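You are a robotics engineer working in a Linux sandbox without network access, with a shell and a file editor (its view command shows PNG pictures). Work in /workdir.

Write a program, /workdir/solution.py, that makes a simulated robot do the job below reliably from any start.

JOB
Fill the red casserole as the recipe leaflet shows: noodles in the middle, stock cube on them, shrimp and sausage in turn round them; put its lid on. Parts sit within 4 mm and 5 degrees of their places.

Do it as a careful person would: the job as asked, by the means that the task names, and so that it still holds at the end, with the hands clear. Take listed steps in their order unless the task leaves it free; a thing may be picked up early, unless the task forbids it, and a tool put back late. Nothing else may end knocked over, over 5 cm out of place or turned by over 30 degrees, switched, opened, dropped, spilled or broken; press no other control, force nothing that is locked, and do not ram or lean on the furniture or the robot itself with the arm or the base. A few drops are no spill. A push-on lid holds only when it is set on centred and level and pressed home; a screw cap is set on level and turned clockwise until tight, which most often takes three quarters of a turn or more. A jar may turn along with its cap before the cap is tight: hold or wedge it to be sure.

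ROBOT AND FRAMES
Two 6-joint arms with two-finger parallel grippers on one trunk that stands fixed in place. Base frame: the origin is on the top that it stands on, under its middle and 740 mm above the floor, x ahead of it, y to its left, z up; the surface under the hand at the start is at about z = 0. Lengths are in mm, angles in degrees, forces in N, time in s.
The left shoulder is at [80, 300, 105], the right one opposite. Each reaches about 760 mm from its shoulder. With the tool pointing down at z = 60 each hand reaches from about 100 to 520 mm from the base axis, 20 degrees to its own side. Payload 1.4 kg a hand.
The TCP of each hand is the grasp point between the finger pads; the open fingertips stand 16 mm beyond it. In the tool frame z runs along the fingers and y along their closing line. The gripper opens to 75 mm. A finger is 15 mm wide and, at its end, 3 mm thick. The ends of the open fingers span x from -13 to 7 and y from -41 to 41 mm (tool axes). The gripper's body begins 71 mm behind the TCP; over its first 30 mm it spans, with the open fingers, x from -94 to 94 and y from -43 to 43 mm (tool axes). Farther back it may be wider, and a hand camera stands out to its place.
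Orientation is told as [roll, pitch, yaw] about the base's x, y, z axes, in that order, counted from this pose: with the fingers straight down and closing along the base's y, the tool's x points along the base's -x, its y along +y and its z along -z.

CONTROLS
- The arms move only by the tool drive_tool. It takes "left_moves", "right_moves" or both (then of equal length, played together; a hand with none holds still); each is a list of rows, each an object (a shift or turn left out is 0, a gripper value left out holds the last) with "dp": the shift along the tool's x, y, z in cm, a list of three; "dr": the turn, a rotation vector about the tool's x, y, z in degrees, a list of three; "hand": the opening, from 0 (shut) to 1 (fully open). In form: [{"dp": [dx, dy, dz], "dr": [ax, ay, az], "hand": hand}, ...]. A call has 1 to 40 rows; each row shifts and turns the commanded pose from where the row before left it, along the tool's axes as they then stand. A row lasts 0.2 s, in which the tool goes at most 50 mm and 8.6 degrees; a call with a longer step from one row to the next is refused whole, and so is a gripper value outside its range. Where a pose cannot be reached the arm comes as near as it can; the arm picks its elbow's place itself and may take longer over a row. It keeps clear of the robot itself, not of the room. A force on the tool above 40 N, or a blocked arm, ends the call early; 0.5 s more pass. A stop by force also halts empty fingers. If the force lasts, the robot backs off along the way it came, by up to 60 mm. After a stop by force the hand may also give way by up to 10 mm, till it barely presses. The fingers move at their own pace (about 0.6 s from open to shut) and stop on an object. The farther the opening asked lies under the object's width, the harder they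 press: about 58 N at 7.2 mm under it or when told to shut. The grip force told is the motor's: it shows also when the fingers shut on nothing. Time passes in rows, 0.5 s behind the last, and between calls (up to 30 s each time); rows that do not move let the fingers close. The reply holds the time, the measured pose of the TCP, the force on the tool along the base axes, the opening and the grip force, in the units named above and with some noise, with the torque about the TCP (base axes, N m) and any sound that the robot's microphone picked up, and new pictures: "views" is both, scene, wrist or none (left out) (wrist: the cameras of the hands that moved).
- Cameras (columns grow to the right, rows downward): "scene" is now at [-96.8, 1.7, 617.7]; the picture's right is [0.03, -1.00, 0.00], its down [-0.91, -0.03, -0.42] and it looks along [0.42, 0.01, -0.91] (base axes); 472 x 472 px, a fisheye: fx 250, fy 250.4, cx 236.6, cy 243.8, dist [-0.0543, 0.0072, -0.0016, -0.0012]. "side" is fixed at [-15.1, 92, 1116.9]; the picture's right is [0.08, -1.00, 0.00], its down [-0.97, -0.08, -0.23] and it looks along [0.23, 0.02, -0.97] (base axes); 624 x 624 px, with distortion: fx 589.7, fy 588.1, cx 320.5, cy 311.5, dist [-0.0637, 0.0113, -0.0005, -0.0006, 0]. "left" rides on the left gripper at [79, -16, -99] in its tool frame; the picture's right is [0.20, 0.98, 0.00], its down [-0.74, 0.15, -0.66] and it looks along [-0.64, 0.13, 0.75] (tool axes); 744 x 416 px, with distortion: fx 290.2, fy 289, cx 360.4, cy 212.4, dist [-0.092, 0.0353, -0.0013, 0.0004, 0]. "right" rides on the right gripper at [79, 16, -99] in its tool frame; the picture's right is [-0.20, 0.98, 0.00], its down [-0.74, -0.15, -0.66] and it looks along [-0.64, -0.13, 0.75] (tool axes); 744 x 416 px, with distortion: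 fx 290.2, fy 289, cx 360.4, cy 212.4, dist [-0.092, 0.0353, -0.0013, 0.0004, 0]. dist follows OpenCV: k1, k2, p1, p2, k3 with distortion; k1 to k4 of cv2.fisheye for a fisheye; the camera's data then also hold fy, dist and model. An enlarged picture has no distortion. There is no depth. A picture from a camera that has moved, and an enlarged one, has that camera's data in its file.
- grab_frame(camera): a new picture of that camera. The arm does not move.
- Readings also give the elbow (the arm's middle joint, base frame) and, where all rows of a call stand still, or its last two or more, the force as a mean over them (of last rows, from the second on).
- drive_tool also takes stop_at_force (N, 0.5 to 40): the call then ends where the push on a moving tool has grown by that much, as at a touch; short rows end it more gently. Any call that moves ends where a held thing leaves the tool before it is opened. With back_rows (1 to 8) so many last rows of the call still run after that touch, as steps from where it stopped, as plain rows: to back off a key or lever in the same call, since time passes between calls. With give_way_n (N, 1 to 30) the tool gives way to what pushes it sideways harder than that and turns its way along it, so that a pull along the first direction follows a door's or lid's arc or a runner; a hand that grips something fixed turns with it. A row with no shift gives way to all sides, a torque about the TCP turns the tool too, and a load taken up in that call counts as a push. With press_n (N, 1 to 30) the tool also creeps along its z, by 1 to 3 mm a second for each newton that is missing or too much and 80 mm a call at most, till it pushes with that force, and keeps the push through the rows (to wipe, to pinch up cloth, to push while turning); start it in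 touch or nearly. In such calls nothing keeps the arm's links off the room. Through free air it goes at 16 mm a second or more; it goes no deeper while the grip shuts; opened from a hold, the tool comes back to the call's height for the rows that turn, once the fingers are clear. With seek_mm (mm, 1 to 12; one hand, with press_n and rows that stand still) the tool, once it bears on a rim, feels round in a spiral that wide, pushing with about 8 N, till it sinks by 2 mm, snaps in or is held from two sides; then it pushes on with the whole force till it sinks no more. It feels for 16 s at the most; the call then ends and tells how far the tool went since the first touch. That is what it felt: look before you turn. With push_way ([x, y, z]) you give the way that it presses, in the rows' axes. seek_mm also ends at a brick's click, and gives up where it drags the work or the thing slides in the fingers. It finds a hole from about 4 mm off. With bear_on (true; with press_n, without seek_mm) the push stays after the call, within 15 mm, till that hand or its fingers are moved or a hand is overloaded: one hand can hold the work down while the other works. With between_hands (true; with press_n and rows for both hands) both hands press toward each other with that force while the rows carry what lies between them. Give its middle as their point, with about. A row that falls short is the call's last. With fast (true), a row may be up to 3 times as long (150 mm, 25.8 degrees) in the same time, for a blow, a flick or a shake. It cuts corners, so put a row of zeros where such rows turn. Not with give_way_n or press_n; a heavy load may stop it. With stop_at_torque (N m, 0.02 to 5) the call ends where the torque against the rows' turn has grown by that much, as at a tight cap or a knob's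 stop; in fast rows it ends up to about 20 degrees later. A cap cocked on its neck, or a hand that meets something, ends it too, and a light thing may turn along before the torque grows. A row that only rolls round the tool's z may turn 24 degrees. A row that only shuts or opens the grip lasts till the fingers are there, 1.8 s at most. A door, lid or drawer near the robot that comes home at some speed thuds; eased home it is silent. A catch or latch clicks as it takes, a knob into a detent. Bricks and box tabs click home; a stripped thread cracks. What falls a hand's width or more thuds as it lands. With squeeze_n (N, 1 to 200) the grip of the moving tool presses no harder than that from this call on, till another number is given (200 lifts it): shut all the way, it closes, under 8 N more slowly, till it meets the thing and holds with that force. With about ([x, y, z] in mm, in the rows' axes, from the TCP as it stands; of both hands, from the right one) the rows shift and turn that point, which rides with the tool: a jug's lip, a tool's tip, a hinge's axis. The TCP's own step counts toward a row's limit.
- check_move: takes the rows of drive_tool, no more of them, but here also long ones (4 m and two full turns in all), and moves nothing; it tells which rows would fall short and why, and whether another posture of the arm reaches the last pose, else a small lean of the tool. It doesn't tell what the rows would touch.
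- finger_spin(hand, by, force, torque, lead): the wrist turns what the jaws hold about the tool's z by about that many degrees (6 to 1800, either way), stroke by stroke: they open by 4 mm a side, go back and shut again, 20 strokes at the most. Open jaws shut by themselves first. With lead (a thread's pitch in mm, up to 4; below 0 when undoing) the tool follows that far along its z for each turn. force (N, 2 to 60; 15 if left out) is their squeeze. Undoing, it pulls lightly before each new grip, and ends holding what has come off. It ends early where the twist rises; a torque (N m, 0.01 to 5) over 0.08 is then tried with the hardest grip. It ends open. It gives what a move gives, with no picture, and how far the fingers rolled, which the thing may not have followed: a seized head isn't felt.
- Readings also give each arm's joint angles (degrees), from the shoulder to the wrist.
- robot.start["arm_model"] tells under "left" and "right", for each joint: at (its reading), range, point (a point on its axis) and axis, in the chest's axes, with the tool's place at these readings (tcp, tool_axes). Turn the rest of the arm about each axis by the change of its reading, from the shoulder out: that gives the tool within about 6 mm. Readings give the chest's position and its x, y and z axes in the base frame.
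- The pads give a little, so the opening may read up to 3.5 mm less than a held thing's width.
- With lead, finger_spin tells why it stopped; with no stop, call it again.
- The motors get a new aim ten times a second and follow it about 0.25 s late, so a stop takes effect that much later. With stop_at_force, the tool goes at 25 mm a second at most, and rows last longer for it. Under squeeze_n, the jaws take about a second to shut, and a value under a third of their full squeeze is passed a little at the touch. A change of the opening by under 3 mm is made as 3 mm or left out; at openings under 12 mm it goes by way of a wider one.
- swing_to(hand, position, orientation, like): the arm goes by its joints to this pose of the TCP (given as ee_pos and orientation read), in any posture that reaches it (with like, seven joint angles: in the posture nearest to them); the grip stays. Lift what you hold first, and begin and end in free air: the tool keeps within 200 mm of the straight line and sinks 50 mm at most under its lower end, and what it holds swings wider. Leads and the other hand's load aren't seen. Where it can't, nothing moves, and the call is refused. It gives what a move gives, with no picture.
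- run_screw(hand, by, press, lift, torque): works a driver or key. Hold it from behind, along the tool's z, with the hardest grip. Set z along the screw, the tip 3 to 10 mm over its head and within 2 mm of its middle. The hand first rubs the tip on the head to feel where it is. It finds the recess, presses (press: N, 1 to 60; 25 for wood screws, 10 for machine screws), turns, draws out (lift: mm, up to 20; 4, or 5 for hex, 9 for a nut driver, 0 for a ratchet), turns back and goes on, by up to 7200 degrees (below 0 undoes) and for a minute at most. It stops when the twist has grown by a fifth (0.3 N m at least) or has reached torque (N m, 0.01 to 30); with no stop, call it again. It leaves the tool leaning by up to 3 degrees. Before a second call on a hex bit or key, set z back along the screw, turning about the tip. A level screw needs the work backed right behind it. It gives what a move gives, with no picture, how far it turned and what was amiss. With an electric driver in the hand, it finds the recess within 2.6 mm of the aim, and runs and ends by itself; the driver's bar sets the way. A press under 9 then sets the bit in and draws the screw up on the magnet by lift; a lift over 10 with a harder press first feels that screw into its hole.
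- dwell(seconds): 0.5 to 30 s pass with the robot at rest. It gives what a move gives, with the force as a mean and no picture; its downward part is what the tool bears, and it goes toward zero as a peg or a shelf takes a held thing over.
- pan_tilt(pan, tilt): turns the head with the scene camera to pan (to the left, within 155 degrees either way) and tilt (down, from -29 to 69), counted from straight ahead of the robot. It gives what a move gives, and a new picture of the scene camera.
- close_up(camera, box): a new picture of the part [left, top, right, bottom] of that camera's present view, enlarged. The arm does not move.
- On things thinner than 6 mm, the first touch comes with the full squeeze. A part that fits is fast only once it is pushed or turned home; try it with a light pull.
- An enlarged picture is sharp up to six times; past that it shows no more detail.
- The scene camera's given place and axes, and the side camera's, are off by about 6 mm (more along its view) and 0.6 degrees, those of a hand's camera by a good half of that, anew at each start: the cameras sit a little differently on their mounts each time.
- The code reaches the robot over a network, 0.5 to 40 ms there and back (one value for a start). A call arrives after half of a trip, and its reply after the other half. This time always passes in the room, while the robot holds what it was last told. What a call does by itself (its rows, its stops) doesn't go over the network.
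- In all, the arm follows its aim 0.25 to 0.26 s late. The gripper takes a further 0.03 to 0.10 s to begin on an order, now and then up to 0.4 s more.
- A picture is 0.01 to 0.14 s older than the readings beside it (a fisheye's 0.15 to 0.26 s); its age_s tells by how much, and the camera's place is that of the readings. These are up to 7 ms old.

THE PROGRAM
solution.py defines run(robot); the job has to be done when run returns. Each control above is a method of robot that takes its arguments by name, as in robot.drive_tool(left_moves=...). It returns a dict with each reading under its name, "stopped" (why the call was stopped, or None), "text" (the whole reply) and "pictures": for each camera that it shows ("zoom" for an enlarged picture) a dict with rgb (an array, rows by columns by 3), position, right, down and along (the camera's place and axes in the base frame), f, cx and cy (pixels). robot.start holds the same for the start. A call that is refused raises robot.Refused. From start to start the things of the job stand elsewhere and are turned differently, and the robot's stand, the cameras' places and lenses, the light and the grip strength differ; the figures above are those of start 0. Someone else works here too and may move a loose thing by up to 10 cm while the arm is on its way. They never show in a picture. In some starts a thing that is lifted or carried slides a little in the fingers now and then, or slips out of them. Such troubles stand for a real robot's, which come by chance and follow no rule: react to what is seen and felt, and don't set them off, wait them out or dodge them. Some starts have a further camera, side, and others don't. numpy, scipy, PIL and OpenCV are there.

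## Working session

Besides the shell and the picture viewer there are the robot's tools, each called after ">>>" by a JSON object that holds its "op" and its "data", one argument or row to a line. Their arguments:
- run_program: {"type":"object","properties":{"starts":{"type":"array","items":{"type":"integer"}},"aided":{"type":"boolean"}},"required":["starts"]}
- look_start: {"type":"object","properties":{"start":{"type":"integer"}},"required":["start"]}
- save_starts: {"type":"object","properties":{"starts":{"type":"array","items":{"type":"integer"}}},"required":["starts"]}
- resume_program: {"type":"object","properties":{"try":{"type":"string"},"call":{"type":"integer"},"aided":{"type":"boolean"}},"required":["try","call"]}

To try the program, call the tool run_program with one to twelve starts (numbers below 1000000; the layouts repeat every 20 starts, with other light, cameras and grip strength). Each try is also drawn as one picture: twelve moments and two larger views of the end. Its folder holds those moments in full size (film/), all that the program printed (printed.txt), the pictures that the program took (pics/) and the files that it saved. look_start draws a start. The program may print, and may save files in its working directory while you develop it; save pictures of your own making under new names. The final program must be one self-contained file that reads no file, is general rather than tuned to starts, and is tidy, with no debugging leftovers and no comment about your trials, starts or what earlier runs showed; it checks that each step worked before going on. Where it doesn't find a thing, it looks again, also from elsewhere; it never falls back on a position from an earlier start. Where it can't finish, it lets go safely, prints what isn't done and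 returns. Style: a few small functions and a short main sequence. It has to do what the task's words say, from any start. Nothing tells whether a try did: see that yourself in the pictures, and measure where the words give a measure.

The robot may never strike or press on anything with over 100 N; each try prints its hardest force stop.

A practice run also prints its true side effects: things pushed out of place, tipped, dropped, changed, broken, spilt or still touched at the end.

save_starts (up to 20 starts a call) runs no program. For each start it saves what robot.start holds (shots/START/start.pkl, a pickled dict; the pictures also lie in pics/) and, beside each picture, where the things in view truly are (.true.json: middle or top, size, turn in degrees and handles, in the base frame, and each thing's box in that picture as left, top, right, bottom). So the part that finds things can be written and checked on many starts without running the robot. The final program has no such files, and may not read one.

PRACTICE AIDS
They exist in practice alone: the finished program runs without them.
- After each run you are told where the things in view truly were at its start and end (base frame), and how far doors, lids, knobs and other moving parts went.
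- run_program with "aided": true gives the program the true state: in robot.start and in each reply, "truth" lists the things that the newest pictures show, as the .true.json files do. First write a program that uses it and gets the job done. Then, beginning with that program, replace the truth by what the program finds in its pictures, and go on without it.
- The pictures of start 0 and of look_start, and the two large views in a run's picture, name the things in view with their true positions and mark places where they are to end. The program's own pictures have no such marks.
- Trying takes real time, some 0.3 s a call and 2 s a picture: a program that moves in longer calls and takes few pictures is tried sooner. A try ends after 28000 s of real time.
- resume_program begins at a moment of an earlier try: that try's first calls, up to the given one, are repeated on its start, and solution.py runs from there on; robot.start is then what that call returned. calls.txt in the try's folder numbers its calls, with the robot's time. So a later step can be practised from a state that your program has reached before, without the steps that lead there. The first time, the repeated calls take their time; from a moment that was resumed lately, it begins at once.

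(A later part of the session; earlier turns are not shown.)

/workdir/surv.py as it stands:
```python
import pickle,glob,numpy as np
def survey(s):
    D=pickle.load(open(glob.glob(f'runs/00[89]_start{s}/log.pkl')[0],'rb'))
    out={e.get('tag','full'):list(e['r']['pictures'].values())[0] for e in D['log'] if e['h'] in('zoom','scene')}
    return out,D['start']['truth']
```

```bash
cd /workdir && cat src/f_plan.py src/g_scene.py
```

```text
# ---------------------------------------------------------------- planning

TRAVEL_Z = 125.0
HOVER = 28.0
TAKING_GAP, LEAVING_GAP = 5.5, 3.5     # between each finger and the thing
STAND = [Solid(shift(), (45, 45, 700), 45)] + [Solid(shift(60, y), (radius, radius, top), radius)
                                               for y in (300, -300) for radius, top in ((80, 125), (52, 195))]


def hand_points(opening):
    """Points on the gripper in the tool's axes, and the room that each is given for what is not known exactly."""
    points = [(x, y, z) for x, y, z in grid((-94, -60, -26, 7), (-43, 0, 43), (-66, -100))]
    points += [(x, y, z) for x, y, z in grid((74, 98), (-30, 0, 30), (-95, -120))] + [(40, 0, -95)]
    points += list(np.vstack([circle(32, z, 8) for z in (-135, -180)]) - [44, 0, 0])
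    for side, rise in product((1, -1), (0, 6, 13, 20, 28, 36, 44, 52, 60, 68, 75)):
        outer = opening / 2 + np.interp(rise, (0, 28, 75), (3, 5.5, 23))
        back = np.interp(rise, (0, 53, 71), (-6, -52, -94))
        points += [(x, side * outer, 16 - rise) for x in np.linspace(back, 7, 3)]
    points = np.array(points)
    return points, np.interp(-points[:, 2], (0, 55, 66), (0, 1, 6))


def casserole_distance(pot, points):
    local = apply(inv(pot), points)
    z = np.minimum(local[..., 2], RIM_Z)
    radius = norm(local[..., :2], axis=-1)
    beside = np.maximum(np.interp(z, (FLOOR_Z, RIM_Z), (101, 106.5)) - radius, radius - 113)
    return np.where(local[..., 2] > RIM_Z, np.hypot(np.maximum(beside, 0), local[..., 2] - z), beside)


def clearance(arm, scene, poses, opening, without=None):
    """The least room round the hand at each pose. The fingertips may come close to what things stand on."""
    hand, margin = hand_points(opening)
    points = apply(poses, hand)
    room = np.minimum(casserole_distance(scene.pot, points), points[..., 2] + 4)
    room = np.minimum((room - margin).min(-1), 20)
    for solid in STAND + scene.fixtures() + [thing.solid for thing in scene.things if thing is not without]:
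        near = (solid.distance(poses[..., :3, 3]) < 230) & (points[..., 2].min(-1) < solid.corners()[:, 2].max() + 20)
        if near.any():
            room[near] = np.minimum(room[near], (solid.distance(points[near]) - margin).min(-1))
    wrist = apply(poses, [[-44, 0, -166]])[..., 0, :2] - arm.origin[:2, 3]
    return np.minimum(room, norm(wrist, axis=-1) - 110)


def raised(poses, height):
    """The poses drawn back upward within the plane of the fingers."""
    closing = poses[..., :3, 1]
    way = [0, 0, 1] - closing * closing[..., 2:]
    return shift(*np.moveaxis(way / way[..., 2:] * np.asarray(height)[..., None], -1, 0)) @ poses


def within_reach(arm, poses):
    """Tips the tool outward about its grasp point wherever the arm cannot hold it as asked."""
    poses = poses.copy()
    for _ in range(25):
        short = arm.spare(inverse(arm.shoulder, poses)) < 0
        if not short.any():
            break
        x, y, z = poses[short][:, :3, 3].T
        pivot = shift(x, y, z) @ turn('z', np.degrees(np.arctan2(y - arm.origin[1, 3], x - arm.origin[0, 3])))
        poses[short] = pivot @ turn('y', -2) @ inv(pivot) @ poses[short]
    return poses


def column(arm, pose, top=TRAVEL_Z):
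    """The joint angles on the way from a pose straight up."""
    heights = np.linspace(0, max(top - pose[2, 3], 0), 9)
    return inverse(arm.shoulder, within_reach(arm, raised(np.array([pose] * 9), heights)))


def travel(arm, scene, goal, step=40):
    """Goes over everything to the given joint angles, drawn in at either end where the way is not free."""
    def drawn_in(joints):
        return np.r_[joints[0], -10, 85, np.clip(joints[1:4].sum() - 75, 40, 84), joints[4:]]

    def route(corners):
        path = np.vstack([np.linspace(a, b, 8)[1:] for a, b in zip(corners, corners[1:])])
        poses = forward(arm.shoulder, path)
        poses[:, 2, 3] = np.maximum(poses[:, 2, 3], min(TRAVEL_Z, poses[-1, 2, 3], arm.pose[2, 3]))
        poses = within_reach(arm, poses)
        path = inverse(arm.shoulder, poses)
        room = clearance(arm, scene, poses[:-1], arm.opening).min() if arm.spare(path).min() > -3 else -99
        return min(room, 15), path

    start = arm.joints
    ways = ([], [drawn_in(start)], [drawn_in(goal)], [drawn_in(start), drawn_in(goal)])
    room, path = max((route([start, *way, goal]) for way in ways), key=lambda option: option[0])
    if room < 0:
        raise Trouble(f'the {arm.name} arm has no free way')
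    arm.follow(path, step)


def rise(arm, scene, top=TRAVEL_Z):
    if arm.pose[2, 3] < top - 8:
        arm.follow(column(arm, arm.pose, top)[1:], 14)


def park(arm, scene):
    if np.abs(arm.joints - arm.parked).max() > 9:
        rise(arm, scene)
        travel(arm, scene, arm.parked)


@dataclass(eq=False)
class Grasp:
    pose: np.ndarray     # of the tool in the thing's axes
    width: float
    cost: float


@cache
def grasps(kind):
    """Ways to hold a thing: the fingers close across it and are tipped about the closing line."""
    options = []
    leans = (0, -8, 8) if kind is SAUSAGE else (0,)
    for yaw, tilt, lean in product(kind.grip_yaws, (0, -12, 12, -20, 20, -28, 28, -34), leans):
        points = apply(turn('z', -yaw), np.vstack(kind.pieces))
        low, high = points[:, 1].min(), points[:, 1].max()
        middle = (points[points[:, 1] < low + .7].mean(0) + points[points[:, 1] > high - .7].mean(0)) / 2
        hand = turn('x', lean) @ turn('y', 180 + tilt) @ shift(x=4 * np.sin(np.radians(tilt)))
        foot = apply(hand, grid((-6, 7), (low - 4, high + 4), (16,)))[:, 2].min()
        back = (kind.tip_gap - kind.half[2] - foot) / hand[2, 2]
        pose = turn('z', yaw) @ shift(middle[0], (low + high) / 2) @ hand @ shift(z=back)
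        options.append(Grasp(pose, high - low, (tilt / 20) ** 2 + abs(lean) * .7 + 2 * (yaw % 90 != 0)))
    return options


def grasp_costs(arm, scene, frames, options, gap, thing):
    """How awkward each grasp is at each of the thing's frames, with the fingers `gap` off its sides."""
    poses = frames[:, None] @ np.array([grasp.pose for grasp in options])
    level_up_to = 60 if thing and thing.kind is KNOB else HOVER / 2
    spare = np.minimum(*(arm.spare(inverse(arm.shoulder, raised(poses, height))) for height in (0, level_up_to)))
    costs = np.full(spare.shape, np.inf)
    for width in {round(grasp.width) for grasp in options}:
        live = (spare > 1) & (poses[..., 2, 2] < -.6) & [round(grasp.width) == width for grasp in options]
        if live.any():
            ladder = within_reach(arm, np.array([raised(poses[live], height) for height in (0, 30, 60, 95)]))
            room = clearance(arm, scene, ladder, width + 2 * gap, thing).min(0)
            room[arm.spare(inverse(arm.shoulder, ladder)).min(0) < 0] = -99
            costs[live] = np.where(room > -1, 40 * np.exp(-room / 2.5) + 6 * np.exp(-spare[live] / 4), np.inf)
    return costs + (slant(poses @ DOWN) / 40) ** 2


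def overhead(arm, scene, point, distances=(230, 260, 300)):
    """The posture that shows a point between the open fingers, as nearly from above as may be, and its cost."""
    oblique, spin, distance = grid(range(-30, 50, 5), range(-90, 91, 30), distances).T
    swing = np.degrees(np.arctan2(point[1] - arm.origin[1, 3], point[0] - arm.origin[0, 3]))
    sight = shift(*point) @ turn('z', swing) @ turn('y', 180 - oblique) @ turn('z', spin)
    poses = sight @ shift(z=-distance) @ turn('y', 25) @ turn('x', 7 * arm.side) @ shift(*-arm.lens[:3, 3])
    joints = inverse(arm.shoulder, poses)
    good = (arm.spare(joints) > 2) & (poses[:, 2, 3] > TRAVEL_Z - 15)
    good[good] = clearance(arm, scene, poses[good], 75) > 12
    costs = np.where(good, np.abs(oblique) + distance / 20 + np.abs(spin) / 15, np.inf)
    return costs.min(), joints[costs.argmin()]


@dataclass(eq=False)
class Move:
    cost: float
    thing: Thing
    arm: Arm
    frame: np.ndarray    # the thing's pose, turned as the grasp takes it
    grasp: Grasp
    goal: np.ndarray     # where that frame is to be set down


@dataclass(eq=False)
class Load:
    thing: Thing
    hold: np.ndarray     # its pose in the tool's axes
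    width: float
    origin: np.ndarray   # where it was taken from


def best_move(arm, scene, thing, goals, onward=0):
    """The least awkward way for an arm to take a thing to one of some goals, each with a further cost."""
    options, frames = grasps(thing.kind), thing.pose @ alike(thing.kind)
    taking = grasp_costs(arm, scene, frames, options, TAKING_GAP, thing)
    tools = frames[:, None] @ np.array([grasp.pose for grasp in options])
    for tool in thing.failed:
        taking += 6 + 25 * ((tools[..., :3, :3] * tool[:3, :3]).sum((2, 3)) > 2.85)
    leaving = grasp_costs(arm, scene, goals, options, LEAVING_GAP, thing) + np.reshape(onward, (-1, 1))
    costs = taking.min(0) + leaving.min(0) + [grasp.cost for grasp in options]
    best = costs.argmin()
    cost = costs[best] + overhead(arm, scene, thing.middle)[0] / 8 + 10 * (1 - thing.quality)
    goal = goals[leaving[:, best].argmin()]
    return Move(cost, thing, arm, frames[taking[:, best].argmin()], options[best], goal)


def free_spots(scene, thing, count=4):
    """Roomy places on the board or the table, neither too near the robot nor too far, as poses of their ground."""
    points = grid(range(150, 460, 15), np.arange(-130, 330, 15) + scene.board[1, 3], (10,))
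    solids = STAND + scene.walls + [other.solid for other in scene.things if other is not thing]
    solids += [Solid(pose, (radius, radius, 99), radius) for pose, radius in ((scene.pot, 140), (scene.lid, 120))]
    room = np.min([solid.distance(points) for solid in solids], axis=0) - max(thing.kind.half)
    off_edge = np.abs(Solid(scene.board, BOARD[:2] + (999,)).distance(points)) - max(thing.kind.half)
    worth = np.minimum(room, 35) + 3 * np.minimum(off_edge - 8, 0) - norm(points[:, :2] - [290, -20], axis=1) / 12
    spots = []
    for _ in range(count):
        best = points[np.where(room > 8, worth, worth - 999).argmax()]
        spots.append(shift(*best[:2], scene.ground(best, thing.kind)))
        worth = worth - 999 * (norm(points - best, axis=1) < 60)
    return np.array(spots)


def resting(kind, spots, tipped=0):
    """The poses, by spot and in twelve turns, of a thing that is tipped about its y and just touches the ground."""
    lowest = apply(turn('y', tipped), np.vstack(kind.pieces))[:, 2].min() if tipped else -kind.half[2]
    return spots[:, None] @ turn('z', np.arange(0, 360, 30)) @ shift(z=-lowest) @ turn('y', tipped)


def detours(arms, movers, scene, thing, goals):
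    """Moves to a free spot, from which the thing is easier to take on; a fallen thing is stood up there if it can be."""
    kind, spots = thing.kind, free_spots(scene, thing)
    options, frames = grasps(kind.family), resting(kind.family, spots).reshape(-1, 4, 4)
    onward = np.min([(grasp_costs(arm, scene, frames, options, TAKING_GAP, thing)
                      + grasp_costs(arm, scene, goals, options, LEAVING_GAP, thing).min(0)).min(1)
                     for arm in arms], axis=0).reshape(len(spots), -1, 12 // np.gcd(12, kind.family.turns))
    onward = np.broadcast_to(onward.min((1, 2) if kind.upright else 1, keepdims=True), onward.shape).ravel()
    ways = ((-64, 15), (64, 15), (-56, 30), (56, 30), (0, 70)) if kind.upright else ((0, 15),)
    stops = np.vstack([resting(kind, spots, tipped).reshape(-1, 4, 4) for tipped, _ in ways])
    return [best_move(arm, scene, thing, stops, np.concatenate([onward + cost for _, cost in ways])) for arm in movers]


def choose_move(arms, movers, scene, things, goals):
    """The best move of one of the things by one of the movers: straight to a goal if that is easy, else a detour."""
    moves = [best_move(arm, scene, thing, goals) for thing in things for arm in movers if not thing.kind.upright]
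    if min((move.cost for move in moves), default=np.inf) > 45 and things[0].kind is not KNOB:
        moves += [move for thing in things for move in detours(arms, movers, scene, thing, goals)]
    move = min(moves, key=lambda option: option.cost)
    if move.cost == np.inf:
        raise Trouble(f'the {move.thing.kind.name} is out of reach')
    return move


# ---------------------------------------------------------------- the survey by the head's camera

PLAN = np.stack(np.meshgrid(np.arange(-100, 900, 2.), np.arange(-750, 850, 2.), 0, indexing='ij'), -1)[:, :, 0]
BOARD = (150, 100, 4.5)


def from_above(view, image, z):
    return np.nan_to_num(view.sample(image, PLAN + [0, 0, z]))


def paleness(view):
    """0 on the wooden table, 1 on what is white, grey or black."""
    blue = view.logs @ np.float32([0, -1, 1])
    table = view.sample(blue, PLAN[20:140:4, 200:600:4])
    return np.clip((blue - np.nanpercentile(table, 30)) / .1 - .4, 0, 1)


def locate(plan, pattern, yaws=(0,)):
    """The pose at which a plan view best shows a pattern of 1 and -1, and how well."""
    offsets = np.arange(-190, 191, 2)
    local = grid(offsets, offsets, [0]).reshape(len(offsets), -1, 3)
    options = []
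    for yaw in yaws:
        template = np.float32(pattern(apply(turn('z', -yaw), local)))
        template /= np.where(template > 0, (template > 0).sum(), (template < 0).sum())
        _, score, _, (column, row) = cv2.minMaxLoc(cv2.filter2D(plan, -1, template, borderType=cv2.BORDER_CONSTANT))
        options.append((shift(*PLAN[row, column]) @ turn('z', yaw), score))
    return max(options, key=lambda option: option[1])


def ring(radius, width):
    def pattern(points):
        inward = radius - norm(points, axis=-1)
        return 1. * (np.abs(inward) < width / 2) - ((inward > width) & (inward < width + 20))
    return pattern


def slab(points):
    distance = Solid(shift(), BOARD[:2] + (99,)).distance(points)
    return 1. * ((distance < 0) & (distance > -25)) - ((distance > 0) & (distance < 14))


def find_casserole(wide, look):
    """The casserole's pose from its red rim and its handles."""
    pot, _ = locate(from_above(wide, np.clip(wide.warmth / .2, 0, 1), RIM_Z), ring(RIM_RADIUS, 6))
    view = look(apply(pot, circle(160, RIM_Z)))
    spins = turn('z', np.arange(-180, 0, 2))
    darkness = np.nanmean(view.sample(handle_image(view), apply(pot @ spins, handle_marks()[0])), axis=1)
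    pot, marks = fit_casserole(view, pot @ spins[np.nanargmax(darkness)], 10, [10, 10, 6, .4, .4, 4])
    if marks.shape[1] < 60:
        raise Trouble('the casserole is not in sight')
    return pot


def find_leaflets(wide, pot, board):
    """The leaning leaflets and the wall, from where the bare table ends, and the wall's x."""
    plain, pale = from_above(wide, np.abs(wide.warmth) < .05, 0) > .5, from_above(wide, paleness(wide), 0) > .5
    wood, paper = np.uint8(plain & ~pale), plain & pale
    _, labels, stats, _ = cv2.connectedComponentsWithStats(cv2.morphologyEx(wood, cv2.MORPH_OPEN, np.ones((4, 4))))
    x, y = PLAN[:, 0, 0], PLAN[0, :, 1]
    far = (((labels > 0) & (stats[labels, cv2.CC_STAT_AREA] > 700)) * x[:, None]).max(0)
    foot = np.percentile(far[np.abs(y - pot[1, 3]) < 170], 80)
    gap = (paper[(x > foot + 8) & (x < foot + 24)].mean(0) < .4) & (np.abs(y - board[1, 3]) < 190)
    gap = cv2.morphologyEx(np.uint8(gap), cv2.MORPH_OPEN, np.ones((25, 1))).ravel() > 0
    if not gap.any():
        return [leaning(foot, -900, 900)], foot
    wall = np.percentile(far[gap], 70)
    return [leaning(foot, y[gap].max(), 900), leaning(foot, -900, y[gap].min()),
            Solid(shift(wall + 50), (50, 900, 400))], wall


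def leaning(foot, right, left):
    return Solid(shift(foot, (right + left) / 2) @ turn('y', 27.5) @ shift(60, 0, 153), (60, (left - right) / 2, 153))


class Scene:
    """Where everything is. Heights count from what the casserole stands on."""

    def __init__(self, robot):
        self.robot = robot
        self.head = camera_pose(robot.pan_tilt(pan=0, tilt=55)['pictures']['scene'])
        self.correction, self.things = np.eye(4), []
        wide = self.look()
        seen = find_casserole(wide, self.look)
        self.correction = shift(z=-seen[2, 3])
        self.pot = levelled(self.correction @ seen)
        wide = self.look()
        self.find_board_and_lid(wide)
        self.walls, self.depth = find_leaflets(wide, self.pot, self.board)
        unsurveyed = self.board[1, 3] - 500, self.lid[1, 3] + 350
        self.walls += [Solid(shift(500, y), (370, 200, height)) for y, height in zip(unsurveyed, (170, 100))]

    def look(self, points=None):
        picture = close_up(self.robot, 'scene', self.correction @ self.head, points)
        return View(picture, self.correction @ camera_pose(picture))

    def find_board_and_lid(self, wide):
        pale = paleness(wide)
        self.board, _ = locate(from_above(wide, pale * (wide.contrast([0, 1, 0]) > -.25), 9), slab, range(-12, 13, 2))
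        self.lid, _ = locate(from_above(wide, pale, 12), ring(LID_RADIUS - 5, 9))

    def inside(self, point):
        return norm(point[:2] - self.pot[:2, 3]) < RIM_RADIUS

    def contents(self):
        return [thing for thing in self.things if self.inside(thing.middle)]

    def ground(self, point, kind):
        """The height of what a thing at this point stands on."""
        if kind is KNOB:
            return KNOB_Z - KNOB.half[2] + SEAT_Z * (norm(point[:2] - self.pot[:2, 3]) < 2 * RIM_RADIUS - 30)
        bases = [thing.solid for thing in self.contents() if thing.kind is NOODLES and kind is not NOODLES]
        for base in bases + [Solid(self.board @ shift(z=BOARD[2]), BOARD)]:
            if base.distance(np.array([[*point[:2], base.pose[2, 3]]]))[0] < 3 * (base.half is not BOARD):
                return base.pose[2, 3] + base.half[2]
        return FLOOR_Z * self.inside(point)

    def fixtures(self):
        """What the hand keeps clear of, besides the loose things and the casserole's wall."""
        handles = [Solid(self.pot @ shift(0, y, HANDLE_Z), (37, 21, 6), 10) for y in (131, -131)]
        return self.walls + handles + [Solid(self.board, BOARD[:2] + (5,)),
                                       Solid(self.lid, (LID_RADIUS, LID_RADIUS, 32), LID_RADIUS)]

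    def scan(self, y, known):
        """Adds the things on a strip of the table to those known."""
        for near in (60, (self.depth - 20) / 2):
            view = self.look(grid((near, near + (self.depth + 20) / 2), (y - 190, y + 190), (15,)))
            hidden = [wall.corners() for wall in self.walls] + [apply(self.pot, lathe((110, 0), (117, RIM_Z)))]
            hidden += [shape for thing in known for shape in thing.shapes(2)]
            found = find_things(view, view.clear & ~view.silhouette(hidden), self.ground)
            known = known + [thing for thing in found if view.shows(np.vstack(thing.shapes(8))).all()]
        return known

    def follow_casserole(self, wide):
        """Notes where the casserole is now; tells whether it has been moved."""
        pot = levelled(find_casserole(wide, self.look))
        pot = min(pot @ turn('z', [0, 180]), key=lambda pose: difference(pose, self.pot)[1]) @ shift(z=-pot[2, 3])
        if np.less(difference(pot, self.pot), (3, 2)).all():
            return False
        for thing in self.contents():
            thing.pose = pot @ inv(self.pot) @ thing.pose
        self.pot = pot
        return True

    def survey(self):
        """Finds the things on the table anew; those that have not moved keep what the hands have learnt of them."""
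        wide, contents = self.look(), self.contents()
        self.follow_casserole(wide)
        self.find_board_and_lid(wide)
        found = []
        for y in self.board[1, 3] + np.array([-45, 250, 530, -200]):
            found = self.scan(y, found)
            families = [thing.kind.family for thing in found + contents]
            if all(families.count(kind) >= len(places) for kind, places in RECIPE):
                break
        for number, thing in enumerate(found):
            thing.surveyed = thing.pose
            for old in self.things:
                if old.kind.family is thing.kind.family and old.surveyed is not None:
                    if norm((old.surveyed - thing.pose)[:2, 3]) < 2.5:
                        found[number] = old
        self.things = found + contents
```

```bash
cd /workdir && cat src/h_moves.py src/i_main.py; cat t11.py; cat lg.py
```

```text
# ---------------------------------------------------------------- handling

def around(point, radius):
    return point + grid((-radius, radius), (-radius, radius), (-radius / 3, radius / 3))


def look_down(arm, scene, point, radius, distances=(230, 260, 300)):
    cost, joints = overhead(arm, scene, point, distances)
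    if cost == np.inf:
        raise Trouble(f'the {arm.name} hand has no view from above')
    rise(arm, scene)
    if arm.opening < 70:
        arm.grip(75)
    travel(arm, scene, joints)
    return arm.look(around(point, radius))


def hover(arm, scene, tool, opening):
    """Brings the hand, opened as far as given, to just above a tool pose."""
    path = column(arm, raised(tool, HOVER))
    rise(arm, scene)
    travel(arm, scene, path[-1])
    arm.grip(opening)
    arm.follow(path[-2::-1], 14)
    arm.settle(raised(tool, HOVER), 2)


def descend(arm, tool):
    arm.line(raised(tool, 5))
    arm.settle(raised(tool, 3), 2)
    return arm.settle(tool)


def size_up(arm, scene, thing):
    """Looks down on a thing, and corrects its pose and those of its neighbours."""
    view = look_down(arm, scene, thing.middle, max(thing.kind.half) + 40)
    before = thing.middle
    starts = guesses(view, thing.kind.family, before, 16, scene.ground)
    kind, pose, quality = recognise([view], [(thing.kind, thing.pose)] + starts)
    print('  size', kind.name, (pose[:3, 3] - before).round(1), round(quality, 2))  # DEBUG
    if quality < .4:
        raise Trouble(f'the {kind.name} is not where it was')
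    thing.kind, thing.pose, thing.quality = kind, pose, quality
    for other in scene.things:
        if other is not thing and norm(other.middle - before) < 100 and not scene.inside(other.middle):
            guess = shift(*(thing.middle - before)[:2]) @ other.pose
            pose, quality = fit_thing([view], other.kind, guess, [6, 6, .5, .2, .2, 10], 9)
            if quality > .5:
                other.pose = pose
    return view


def reach_for(arms, scene, move, goals):
    """Brings the hand over a thing, measures it from two sides and plans anew until the plan holds."""
    arm, thing = move.arm, move.thing
    top = size_up(arm, scene, thing)
    for _ in range(3):
        move = choose_move(arms, [arm], scene, [thing], goals)
        hover(arm, scene, move.frame @ move.grasp.pose, move.grasp.width + 2 * TAKING_GAP)
        views, planned = [top, arm.look(around(thing.middle, max(thing.kind.half) + 16))], thing.kind
        others = [guess for guess in guesses(top, planned.family, thing.middle, 5, scene.ground)
                  if guess[0] is not planned]
        kind, pose, quality = recognise(views, [(planned, thing.pose)] + others)
        frame = nearest_alike(kind, pose, move.frame)
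        print('  hover', kind.name, bool(kind.upright), untwist(inv(move.frame) @ frame).round(1), 'tilt', slant(pose).round(), 'q', round(quality, 2), 'cost', round(move.cost), 'tool', slant(move.frame @ move.grasp.pose @ DOWN).round())  # DEBUG
        if quality < .4:
            raise Trouble(f'the {kind.name} is not where it was')
        thing.kind, thing.pose = kind, pose
        if kind is planned and np.less(difference(frame, move.frame), (6, 8)).all():
            return replace(move, frame=frame)
    raise Trouble(f'the {thing.kind.name} could not be measured')


def take(scene, move):
    """Grips the thing below the hand and checks the grip."""
    arm, thing, grasp = move.arm, move.thing, move.grasp
    left = descend(arm, move.frame @ grasp.pose)
    arm.grip(0, squeeze_n=thing.kind.squeeze)
    print('  grip', round(arm.opening, 1), 'of', round(grasp.width, 1), 'left', round(left, 1))  # DEBUG
    if not -7 < arm.opening - grasp.width < 3:
        arm.grip(grasp.width + 2 * TAKING_GAP)
        raise Trouble(f'the fingers missed the {thing.kind.name}')
    hold = inv(arm.pose) @ move.frame
    hold[1, 3] = inv(grasp.pose)[1, 3]
    arm.load = Load(thing, hold, arm.opening, move.frame)
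    scene.things = [other for other in scene.things if other is not thing]


def check_load(arm):
    """Looks at how the thing sits in the fingers."""
    load = arm.load
    if arm.opening < load.width - 9:
        raise Trouble(f'the {load.thing.kind.name} has slipped out')
    guess = arm.pose @ load.hold
    view = arm.look(around(guess[:3, 3], max(load.thing.kind.half) + 16))
    pose, quality = fit_thing([view], load.thing.kind, arm.pose @ load.hold, [3, 3, 2, 4, 4, 3], 7)
    print('  held', untwist(inv(load.hold) @ inv(arm.pose) @ pose).round(1), round(quality, 2), round(arm.opening, 1))  # DEBUG
    if quality > .4:
        load.hold = inv(arm.pose) @ pose


def local_error(view, scene):
    """How the casserole seems shifted from where the hand is: what the arm's model still gets wrong there."""
    pot, marks = fit_casserole(view, scene.pot, 6, [2, 2, 1, .3, .3, .3])
    loose, more = fit_casserole(view, scene.pot, 14, [10, 10, 3, .5, .5, 3])
    print('  ring', untwist(inv(scene.pot) @ pot).round(1), marks.shape[1], untwist(inv(scene.pot) @ loose).round(1), more.shape[1])  # DEBUG
    if more.shape[1] > 1.3 * marks.shape[1] + 10:
        raise Trouble('the casserole has been moved')
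    return pot @ inv(scene.pot)


def set_down(arm, scene, goal):
    """Carries the load to a pose and lets go of it there."""
    load, kind = arm.load, arm.load.thing.kind
    top = TRAVEL_Z + 40 * (kind is KNOB)
    rise(arm, scene, top)
    travel(arm, scene, column(arm, goal @ inv(load.hold), top)[-1], 25)
    check_load(arm)
    error = local_error(arm.look(), scene) if scene.inside(goal[:3, 3]) else np.eye(4)
    if grasp_costs(arm, scene, goal[None], [Grasp(inv(load.hold), load.width, 0)], 0, None).min() == np.inf:
        raise Trouble(f'the {kind.name} sits too badly in the fingers')
    tool = shift(z=.5) @ error @ goal @ inv(load.hold)
    arm.follow(column(arm, raised(tool, HOVER / 2), top)[-2::-1], 12)
    left = descend(arm, tool)
    print('  down, left', round(left, 1))  # DEBUG
    let_go(arm, scene)
    scene.things.append(Thing(kind, goal))


def let_go(arm, scene):
    arm.load = None
    arm.grip(min(arm.opening + 2 * LEAVING_GAP + 1, 75))
    arm.line(raised(arm.pose, HOVER / 2), 8)
    rise(arm, scene)


def put_aside(arm, scene):
    """Sets the load down on a free spot, or else where it was taken from."""
    load = arm.load
    goals = np.array([load.origin])
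    if load.thing.kind is not KNOB:
        goals = np.vstack([resting(load.thing.kind, free_spots(scene, load.thing)).reshape(-1, 4, 4), goals])
    costs = grasp_costs(arm, scene, goals, [Grasp(inv(load.hold), load.width, 0)], LEAVING_GAP, None)
    tool = shift(z=1) @ (goals[costs.argmin()] if costs.min() < np.inf else load.origin) @ inv(load.hold)
    top = TRAVEL_Z + 40 * (load.thing.kind is KNOB)
    path = column(arm, tool, top)
    rise(arm, scene, top)
    travel(arm, scene, path[-1], 25)
    arm.follow(path[-2::-1], 10)
    let_go(arm, scene)


def clear_away(arms, scene):
    """Frees the hands, whatever they were doing, and parks them."""
    for arm, _ in product(arms, range(3)):
        try:
            if arm.load and arm.opening > 8:
                put_aside(arm, scene)
            arm.load = None
            park(arm, scene)
        except Trouble as trouble:
            print('While clearing away:', trouble)


def transfer(arms, scene, things, goals):
    """Takes one of the things to one of the goals, or nearer to that; gives the arm that did it."""
    move = choose_move(arms, arms, scene, things, goals)
    print(' move', move.thing.kind.name, move.thing.middle.round(), move.arm.name, round(move.cost), '->', move.goal[:3, 3].round(), slant(move.goal).round())  # DEBUG
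    for arm in arms:
        if arm is not move.arm:
            park(arm, scene)
    try:
        move = reach_for(arms, scene, move, goals)
        take(scene, move)
    except Trouble:
        move.thing.failed.append(move.frame @ move.grasp.pose)
        raise
    set_down(move.arm, scene, move.goal)
    return move


def push_home(arms, scene, thing, place):
    """Pushes a noodle block into its place with the shut fingers, where it sticks out most; tells whether it could."""
    now = inv(place) @ nearest_alike(NOODLES, thing.pose, place)
    faces = [turn('z', yaw) @ shift(along, depth) for yaw, depth, alongs in
             ((90, 23, (-30, 0, 30)), (-90, 23, (-30, 0, 30)), (0, 45, (0,)), (180, 45, (0,))) for along in alongs]
    proud = np.array([(inv(face) @ now @ face)[1, 3] for face in faces])
    worth = proud * [1.3 if min(np.abs(face[:2, 3])) < 1 else 1 for face in faces]
    for number in np.argsort(-worth)[:3]:
        end = place @ faces[number] @ shift(y=FINGER_BACK)
        frames = end @ shift(y=proud[number] + 4) @ alike(BLADE)
        costs = np.array([grasp_costs(arm, scene, frames, grasps(BLADE), 0, None) for arm in arms])
        if proud[number] > 1 and costs.min() < np.inf:
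            which, way, tilt = np.unravel_index(costs.argmin(), costs.shape)
            arm, blade = arms[which], alike(BLADE)[way] @ grasps(BLADE)[tilt].pose
            print(' push', arm.name, faces[number][:2, 3].round(), proud[number].round(1), costs.min().round())  # DEBUG
            park(arms[which - 1], scene) if len(arms) > 1 else None
            start = frames[way] @ grasps(BLADE)[tilt].pose
            hover(arm, scene, start, 0)
            descend(arm, start)
            arm.line(end @ shift(y=1.2) @ blade, 3)
            arm.settle(end @ blade)
            arm.line(start, 6)
            rise(arm, scene)
            thing.pose = place @ faces[number] @ shift(y=-proud[number]) @ inv(faces[number]) @ now
            return arm
    return None


def inspect(arms, scene, last=None):
    """Looks into the casserole, from a second side if need be, and notes where the things in it are."""
    middle, expected = scene.pot[:3, 3], scene.contents()
    costs = {arm: overhead(arm, scene, middle, (330,))[0] + 10 * (arm is not last) for arm in arms}
    found = []
    for arm, distance in zip(sorted(arms, key=costs.get)[:1] * 2, (330, 280)):
        for other in arms:
            if other is not arm:
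                park(other, scene)
        view = look_down(arm, scene, middle, 105, (distance,))
        view.pose = inv(local_error(view, scene)) @ view.pose
        for thing in [thing for thing in expected if thing not in found]:
            pose, quality = fit_thing([view], thing.kind, thing.pose, [4, 4, .4, .3, .3, 6], 7)
            if quality > .5:
                thing.pose, thing.quality = pose, quality
                found.append(thing)
        if len(found) < len(expected) or last is None:
            free = view.silhouette([apply(scene.pot, circle(RIM_RADIUS - 6, RIM_Z))]) & view.clear
            free &= ~view.silhouette([shape for thing in found for shape in thing.shapes(2)])
            found += find_things(view, free, scene.ground)
        if len(found) >= len(expected):
            break
    scene.things = [thing for thing in scene.things if thing not in expected] + found


# ---------------------------------------------------------------- the job

def misfit(thing, place):
    """How far a thing is from a place, as a share of what the job allows."""
    offset = inv(place) @ nearest_alike(thing.kind, thing.pose, place)
    askew = 0 if thing.kind is SAUSAGE else abs(heading(offset))
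    return max(norm(offset[:2, 3]) / 4, askew / 5, slant(offset) / 10, 9 * bool(thing.kind.upright))


def open_step(scene, limits):
    """The first kind in the recipe that is not yet in place: the numbers of its open places, and the things for them."""
    for kind, places in RECIPE:
        spare, numbers = [thing for thing in scene.things if thing.kind.family is kind], []
        for number, place in enumerate(scene.pot @ places):
            good = [thing for thing in spare if misfit(thing, place) < limits[kind, number]]
            if good:
                spare.remove(good[0])
                limits[kind, number] = max(limits[kind, number], .8)
            else:
                numbers.append(number)
        if numbers:
            return kind, numbers, spare
    return None


def fill_one(arms, scene, limits, kind, numbers, spare):
    """Puts right a thing that lies wrongly in the casserole, or else fetches the next one."""
    places = scene.pot @ dict(RECIPE)[kind][numbers]
    strays = [thing for thing in spare if scene.inside(thing.middle)]
    noodles_in = sum(thing.kind is NOODLES for thing in scene.contents())
    if not spare:
        raise Trouble(f'no {kind.name} is to be seen')
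    if strays:
        thing, nearest = min(product(strays, range(len(places))), key=lambda pair: misfit(pair[0], places[pair[1]]))
        spare, places = [thing], places[[nearest]]
        limits[kind, numbers[nearest]] += .06
        pusher = kind is NOODLES and noodles_in > 1 and misfit(thing, places[0]) < 4 and push_home(arms, scene, thing, places[0])
        if pusher:
            return inspect(arms, scene, pusher)
    if kind is NOODLES and noodles_in > len(strays[:1]):
        places = shift(*(places[:, :3, 3] - scene.pot[:3, 3]).T * [[.38], [.38], [0]]) @ places
    move = transfer(arms, scene, spare, np.vstack(places[:, None] @ alike(kind)))
    if strays or scene.inside(move.goal[:3, 3]):
        inspect(arms, scene, move.arm)


def fill(arms, scene):
    limits = {(kind, number): .6 for kind, places in RECIPE for number in range(len(places))}
    troubles, unsure = 0, False
    for _ in range(50):
        try:
            step = open_step(scene, limits)
            if unsure or not scene.things or step and not any(scene.inside(thing.middle) for thing in step[2]):
                clear_away(arms, scene)
                scene.survey()
                if unsure:
                    inspect(arms, scene)
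                unsure, step = False, open_step(scene, limits)
            print([(t.kind.name[:3], round(min(misfit(t, p) for p in scene.pot @ dict(RECIPE)[t.kind.family]), 2), round(t.quality, 2)) for t in scene.contents()])  # DEBUG
            if not step:
                return
            fill_one(arms, scene, limits, *step)
        except Trouble as trouble:
            print('Looking again:', trouble)
            troubles, unsure = troubles + 1, True
            if troubles > 14:
                raise
    raise Trouble('the parts did not all come to their places')


def put_lid_on(arms, scene):
    for _ in range(5):
        try:
            clear_away(arms, scene)
            scene.survey()
            knob = Thing(KNOB, scene.lid @ shift(z=KNOB_Z))
            seat = scene.pot @ shift(z=SEAT_Z + KNOB_Z)
            arm = transfer(arms, scene, [knob], seat @ alike(KNOB)).arm
            view = look_down(arm, scene, seat[:3, 3], 125)
            print(fit_thing([view], KNOB, seat, [6, 6, 3, .3, .3, 1]))
            return
        except Trouble as trouble:
            print('Looking again:', trouble)
    raise Trouble('the lid is not on')


def calibrated(arms, scene):
    """The arms that could be calibrated, each in a time in which the casserole stood still."""
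    ready = []
    for arm, _ in product(arms, range(3)):
        if arm not in ready:
            try:
                calibrate(arm, scene)
                ready.append(arm)
            except Trouble as trouble:
                print('Looking again:', trouble)
            clear_away(arms, scene)
            if scene.follow_casserole(scene.look()) and arm in ready:
                ready.remove(arm)
            if arm not in ready:
                arm.flaws = FLAWS.copy()
    if not ready:
        raise Trouble('no arm could be calibrated')
    return ready


def run(robot):
    arms, scene = [Arm(robot, 'left'), Arm(robot, 'right')], None
    try:
        for arm in arms:
            arm.follow([arm.parked * [0, 1, 1, 1, 1, 1], arm.parked])
        scene = Scene(robot)
        ready = calibrated(arms, scene)
        fill(ready, scene)
        put_lid_on(ready, scene)
        print('The casserole is filled and its lid is on.')
    except (Trouble, robot.Refused) as trouble:
        print('Not done:', trouble)
    if scene:
        clear_away(arms, scene)
# offline planning on the surveyed scenes
from lg import *
from surv import survey
class Fake:
    def __init__(s,S): s.S=S;s.start=dict(pictures=dict(scene=S['full']));s.seq=['all','pot','all','near','far']
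    def pan_tilt(s,**k): return dict(pictures=dict(scene=s.S['full']))
    def close_up(s,**k): return dict(pictures=dict(zoom=s.S[s.seq.pop(0)]))
def mkarm(name):
    a=Arm.__new__(Arm);a.name=name;a.side=1 if a.name=='left' else -1;a.origin=shift(60,300*a.side,105);a.flaws=FLAWS.copy();a.opening=75
    a.mount=pickle.load(open('runs/013_start1/log.pkl','rb'))['log'][0 if name=='left' else -1]['mount'];return a
if __name__=='__main__':
  arms=[mkarm(n) for n in('left','right')]
  for s in map(int,sys.argv[1:]):
    S,T=survey(s);sc=Scene(Fake(S));sc.things=sc.scan(0,[]);out=[];t0=time.time()
    for t in sc.things:   # true postures
        m=min(T,key=lambda x:norm(x['centre'][:2]-t.middle[:2]))
        if t.kind.upright and m['tilt']<50: t.kind=t.kind.upright;t.pose=shift(*t.middle[:2],m['centre'][2])@turn('z',m['yaw'])
    limits={(k,n):.6 for k,p in RECIPE for n in range(len(p))}
    for i in range(22):
        step=open_step(sc,limits)
        if not step: break
        kind,numbers,spare=step;places=sc.pot@dict(RECIPE)[kind][numbers];real=places
        if kind is NOODLES and len(numbers)==1: places=shift(*(places[:,:3,3]-sc.pot[:3,3]).T*[[.38],[.38],[0]])@places
        try: m=choose_move(arms,arms,sc,spare,np.vstack(places[:,None]@alike(kind)))
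        except Trouble as e: out.append(f'FAIL {[x.middle.round() for x in spare]}');break
        ins=sc.inside(m.goal[:3,3]);out.append(f"{kind.name[:2]}{m.arm.name[0].upper()}{m.cost:.0f}"+('' if ins else f'>{slant(m.goal):.0f}'))
        m.thing.pose=m.goal
        if kind is NOODLES and ins and len(numbers)==1: m.thing.pose=real[0]
        if slant(m.goal)>40: m.thing.kind=kind;p=m.goal[:3,3];m.thing.pose=shift(*p[:2],sc.ground(p,kind)+kind.half[2])
    k=Thing(KNOB,sc.lid@shift(z=KNOB_Z))
    try: m=choose_move(arms,arms,sc,[k],sc.pot@shift(z=SEAT_Z+KNOB_Z)@alike(KNOB));out.append(f'lid{m.arm.name[0]}{m.cost:.0f}')
    except Trouble: out.append('LIDFAIL')
    print(s,' '.join(out),'t%.0f'%(time.time()-t0),flush=True)
import pickle,sys,time,glob
for f in('a_geometry','b_arm','c_casserole','d_things','e_sight','f_plan','g_scene','h_moves','i_main'): exec(compile(open(f'/workdir/src/{f}.py').read(),f'src/{f}.py','exec'))
np.set_printoptions(precision=1,suppress=True,linewidth=170)
KN={'boiled shrimp':SHRIMP,'smoked sausage chunk':SAUSAGE,'half noodle block':NOODLES,'stock cube':CUBE}
KK={k.name:k for k in KN.values()}
def load(*runs):
    out=[]
    for r in runs:
        for i,l in enumerate(pickle.load(open(f'/workdir/runs/{r}/log.pkl','rb'))['log']):
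            l['id']=f"{r[:3]}.{r.split('start')[1]}:{i}";d=l['v']
            l['view']=View(dict(rgb=d['rgb'],f=d['focal'],cx=d['centre'][0],cy=d['centre'][1]),d['pose'],[apply(l['tool'],f) for f in fingers(l['opening'])] if l.get('tool') is not None else [])
            if l.get('kind'):
                T=[t for t in l['truth'] if t['name'] in KN and KN[t['name']].name==l['kind']]
                if T:
                    t=min(T,key=lambda t:norm(t['centre']-l['at']));l['P']=shift(*t['centre'])@turn('z',t['yaw']);l['tilt']=t['tilt']
            out.append(l)
    return out
def sheet(ims,cols,w,h,name='v/a.png'):
    rows=[]
    for r in range(0,len(ims),cols):
        row=[]
        for n,im in ims[r:r+cols]:
            im=np.nan_to_num(im).clip(0,255).astype(np.uint8)
            if im.ndim==2: im=np.dstack([im]*3)
            k=min(w/im.shape[1],h/im.shape[0]);t=np.zeros((h,w,3),np.uint8);m=cv2.resize(im,None,fx=k,fy=k,interpolation=cv2.INTER_AREA)[:h,:w];t[:m.shape[0],:m.shape[1]]=m
            cv2.putText(t,n,(3,12),0,.42,(0,0,255),1);row.append(t)
        while len(row)<cols: row.append(np.zeros((h,w,3),np.uint8))
        rows.append(np.hstack(row))
    cv2.imwrite(name,np.vstack(rows)[...,::-1])
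def draw(v,kind,P,pad=None,im=None,marks=True):
    if im is None: im=(v.rgb*np.where(v.clear,1,.6)[...,None]).astype(np.uint8)
    p,a,o=outline(kind,inv(P)@v.pose);px=v.pixels(apply(P,p))
    for x in px: cv2.circle(im,tuple(np.round(x*8).astype(int)),8,(0,0,255),-1,cv2.LINE_AA,3)
    if marks:
        m,n=sight_outline(v,tone(v,kind),kind,P,2.5)
        for x in m[2][:,:2]*v.focal+v.centre: cv2.circle(im,tuple(np.round(x*8).astype(int)),7,(0,255,0),-1,cv2.LINE_AA,3)
    if pad:
        lo=np.clip(px.min(0)-pad,0,None).astype(int);hi=(px.max(0)+pad).astype(int);im=im[lo[1]:hi[1],lo[0]:hi[0]]
    return im
```

View /workdir/start0/pics/000_side.png

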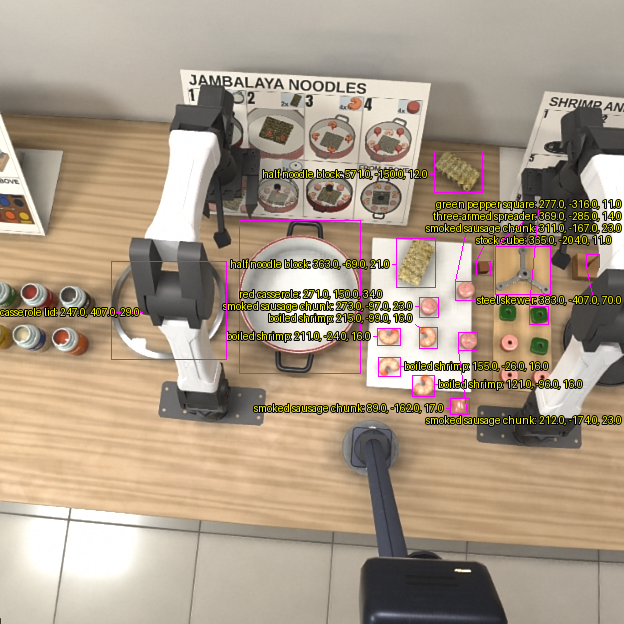

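```bash
cd /workdir && cat surv.py; cat src/x_aided.py | head -80; ls runs; ls runs/016_start1
```

```text
import pickle,glob,numpy as np
def survey(s):
    D=pickle.load(open(glob.glob(f'runs/00[89]_start{s}/log.pkl')[0],'rb'))
    out={e.get('tag','full'):list(e['r']['pictures'].values())[0] for e in D['log'] if e['h'] in('zoom','scene')}
    return out,D['start']['truth']
002_start23
003_start0
004_start4
005_start0
006_start10
007_start0
008_start20
008_start21
008_start22
008_start23
008_start24
008_start25
008_start26
008_start27
008_start28
008_start29
009_start30
009_start31
009_start32
009_start33
009_start34
009_start35
009_start36
009_start37
009_start38
009_start39
010_start0
011_start1
012_start1
012_start2
012_start3
013_start1
014_start1
015_start14
016_start1
016_start2
calls.txt
film
film.png
log.pkl
pics
printed.txt
solution.pycat: src/x_aided.py: No such file or directory
```

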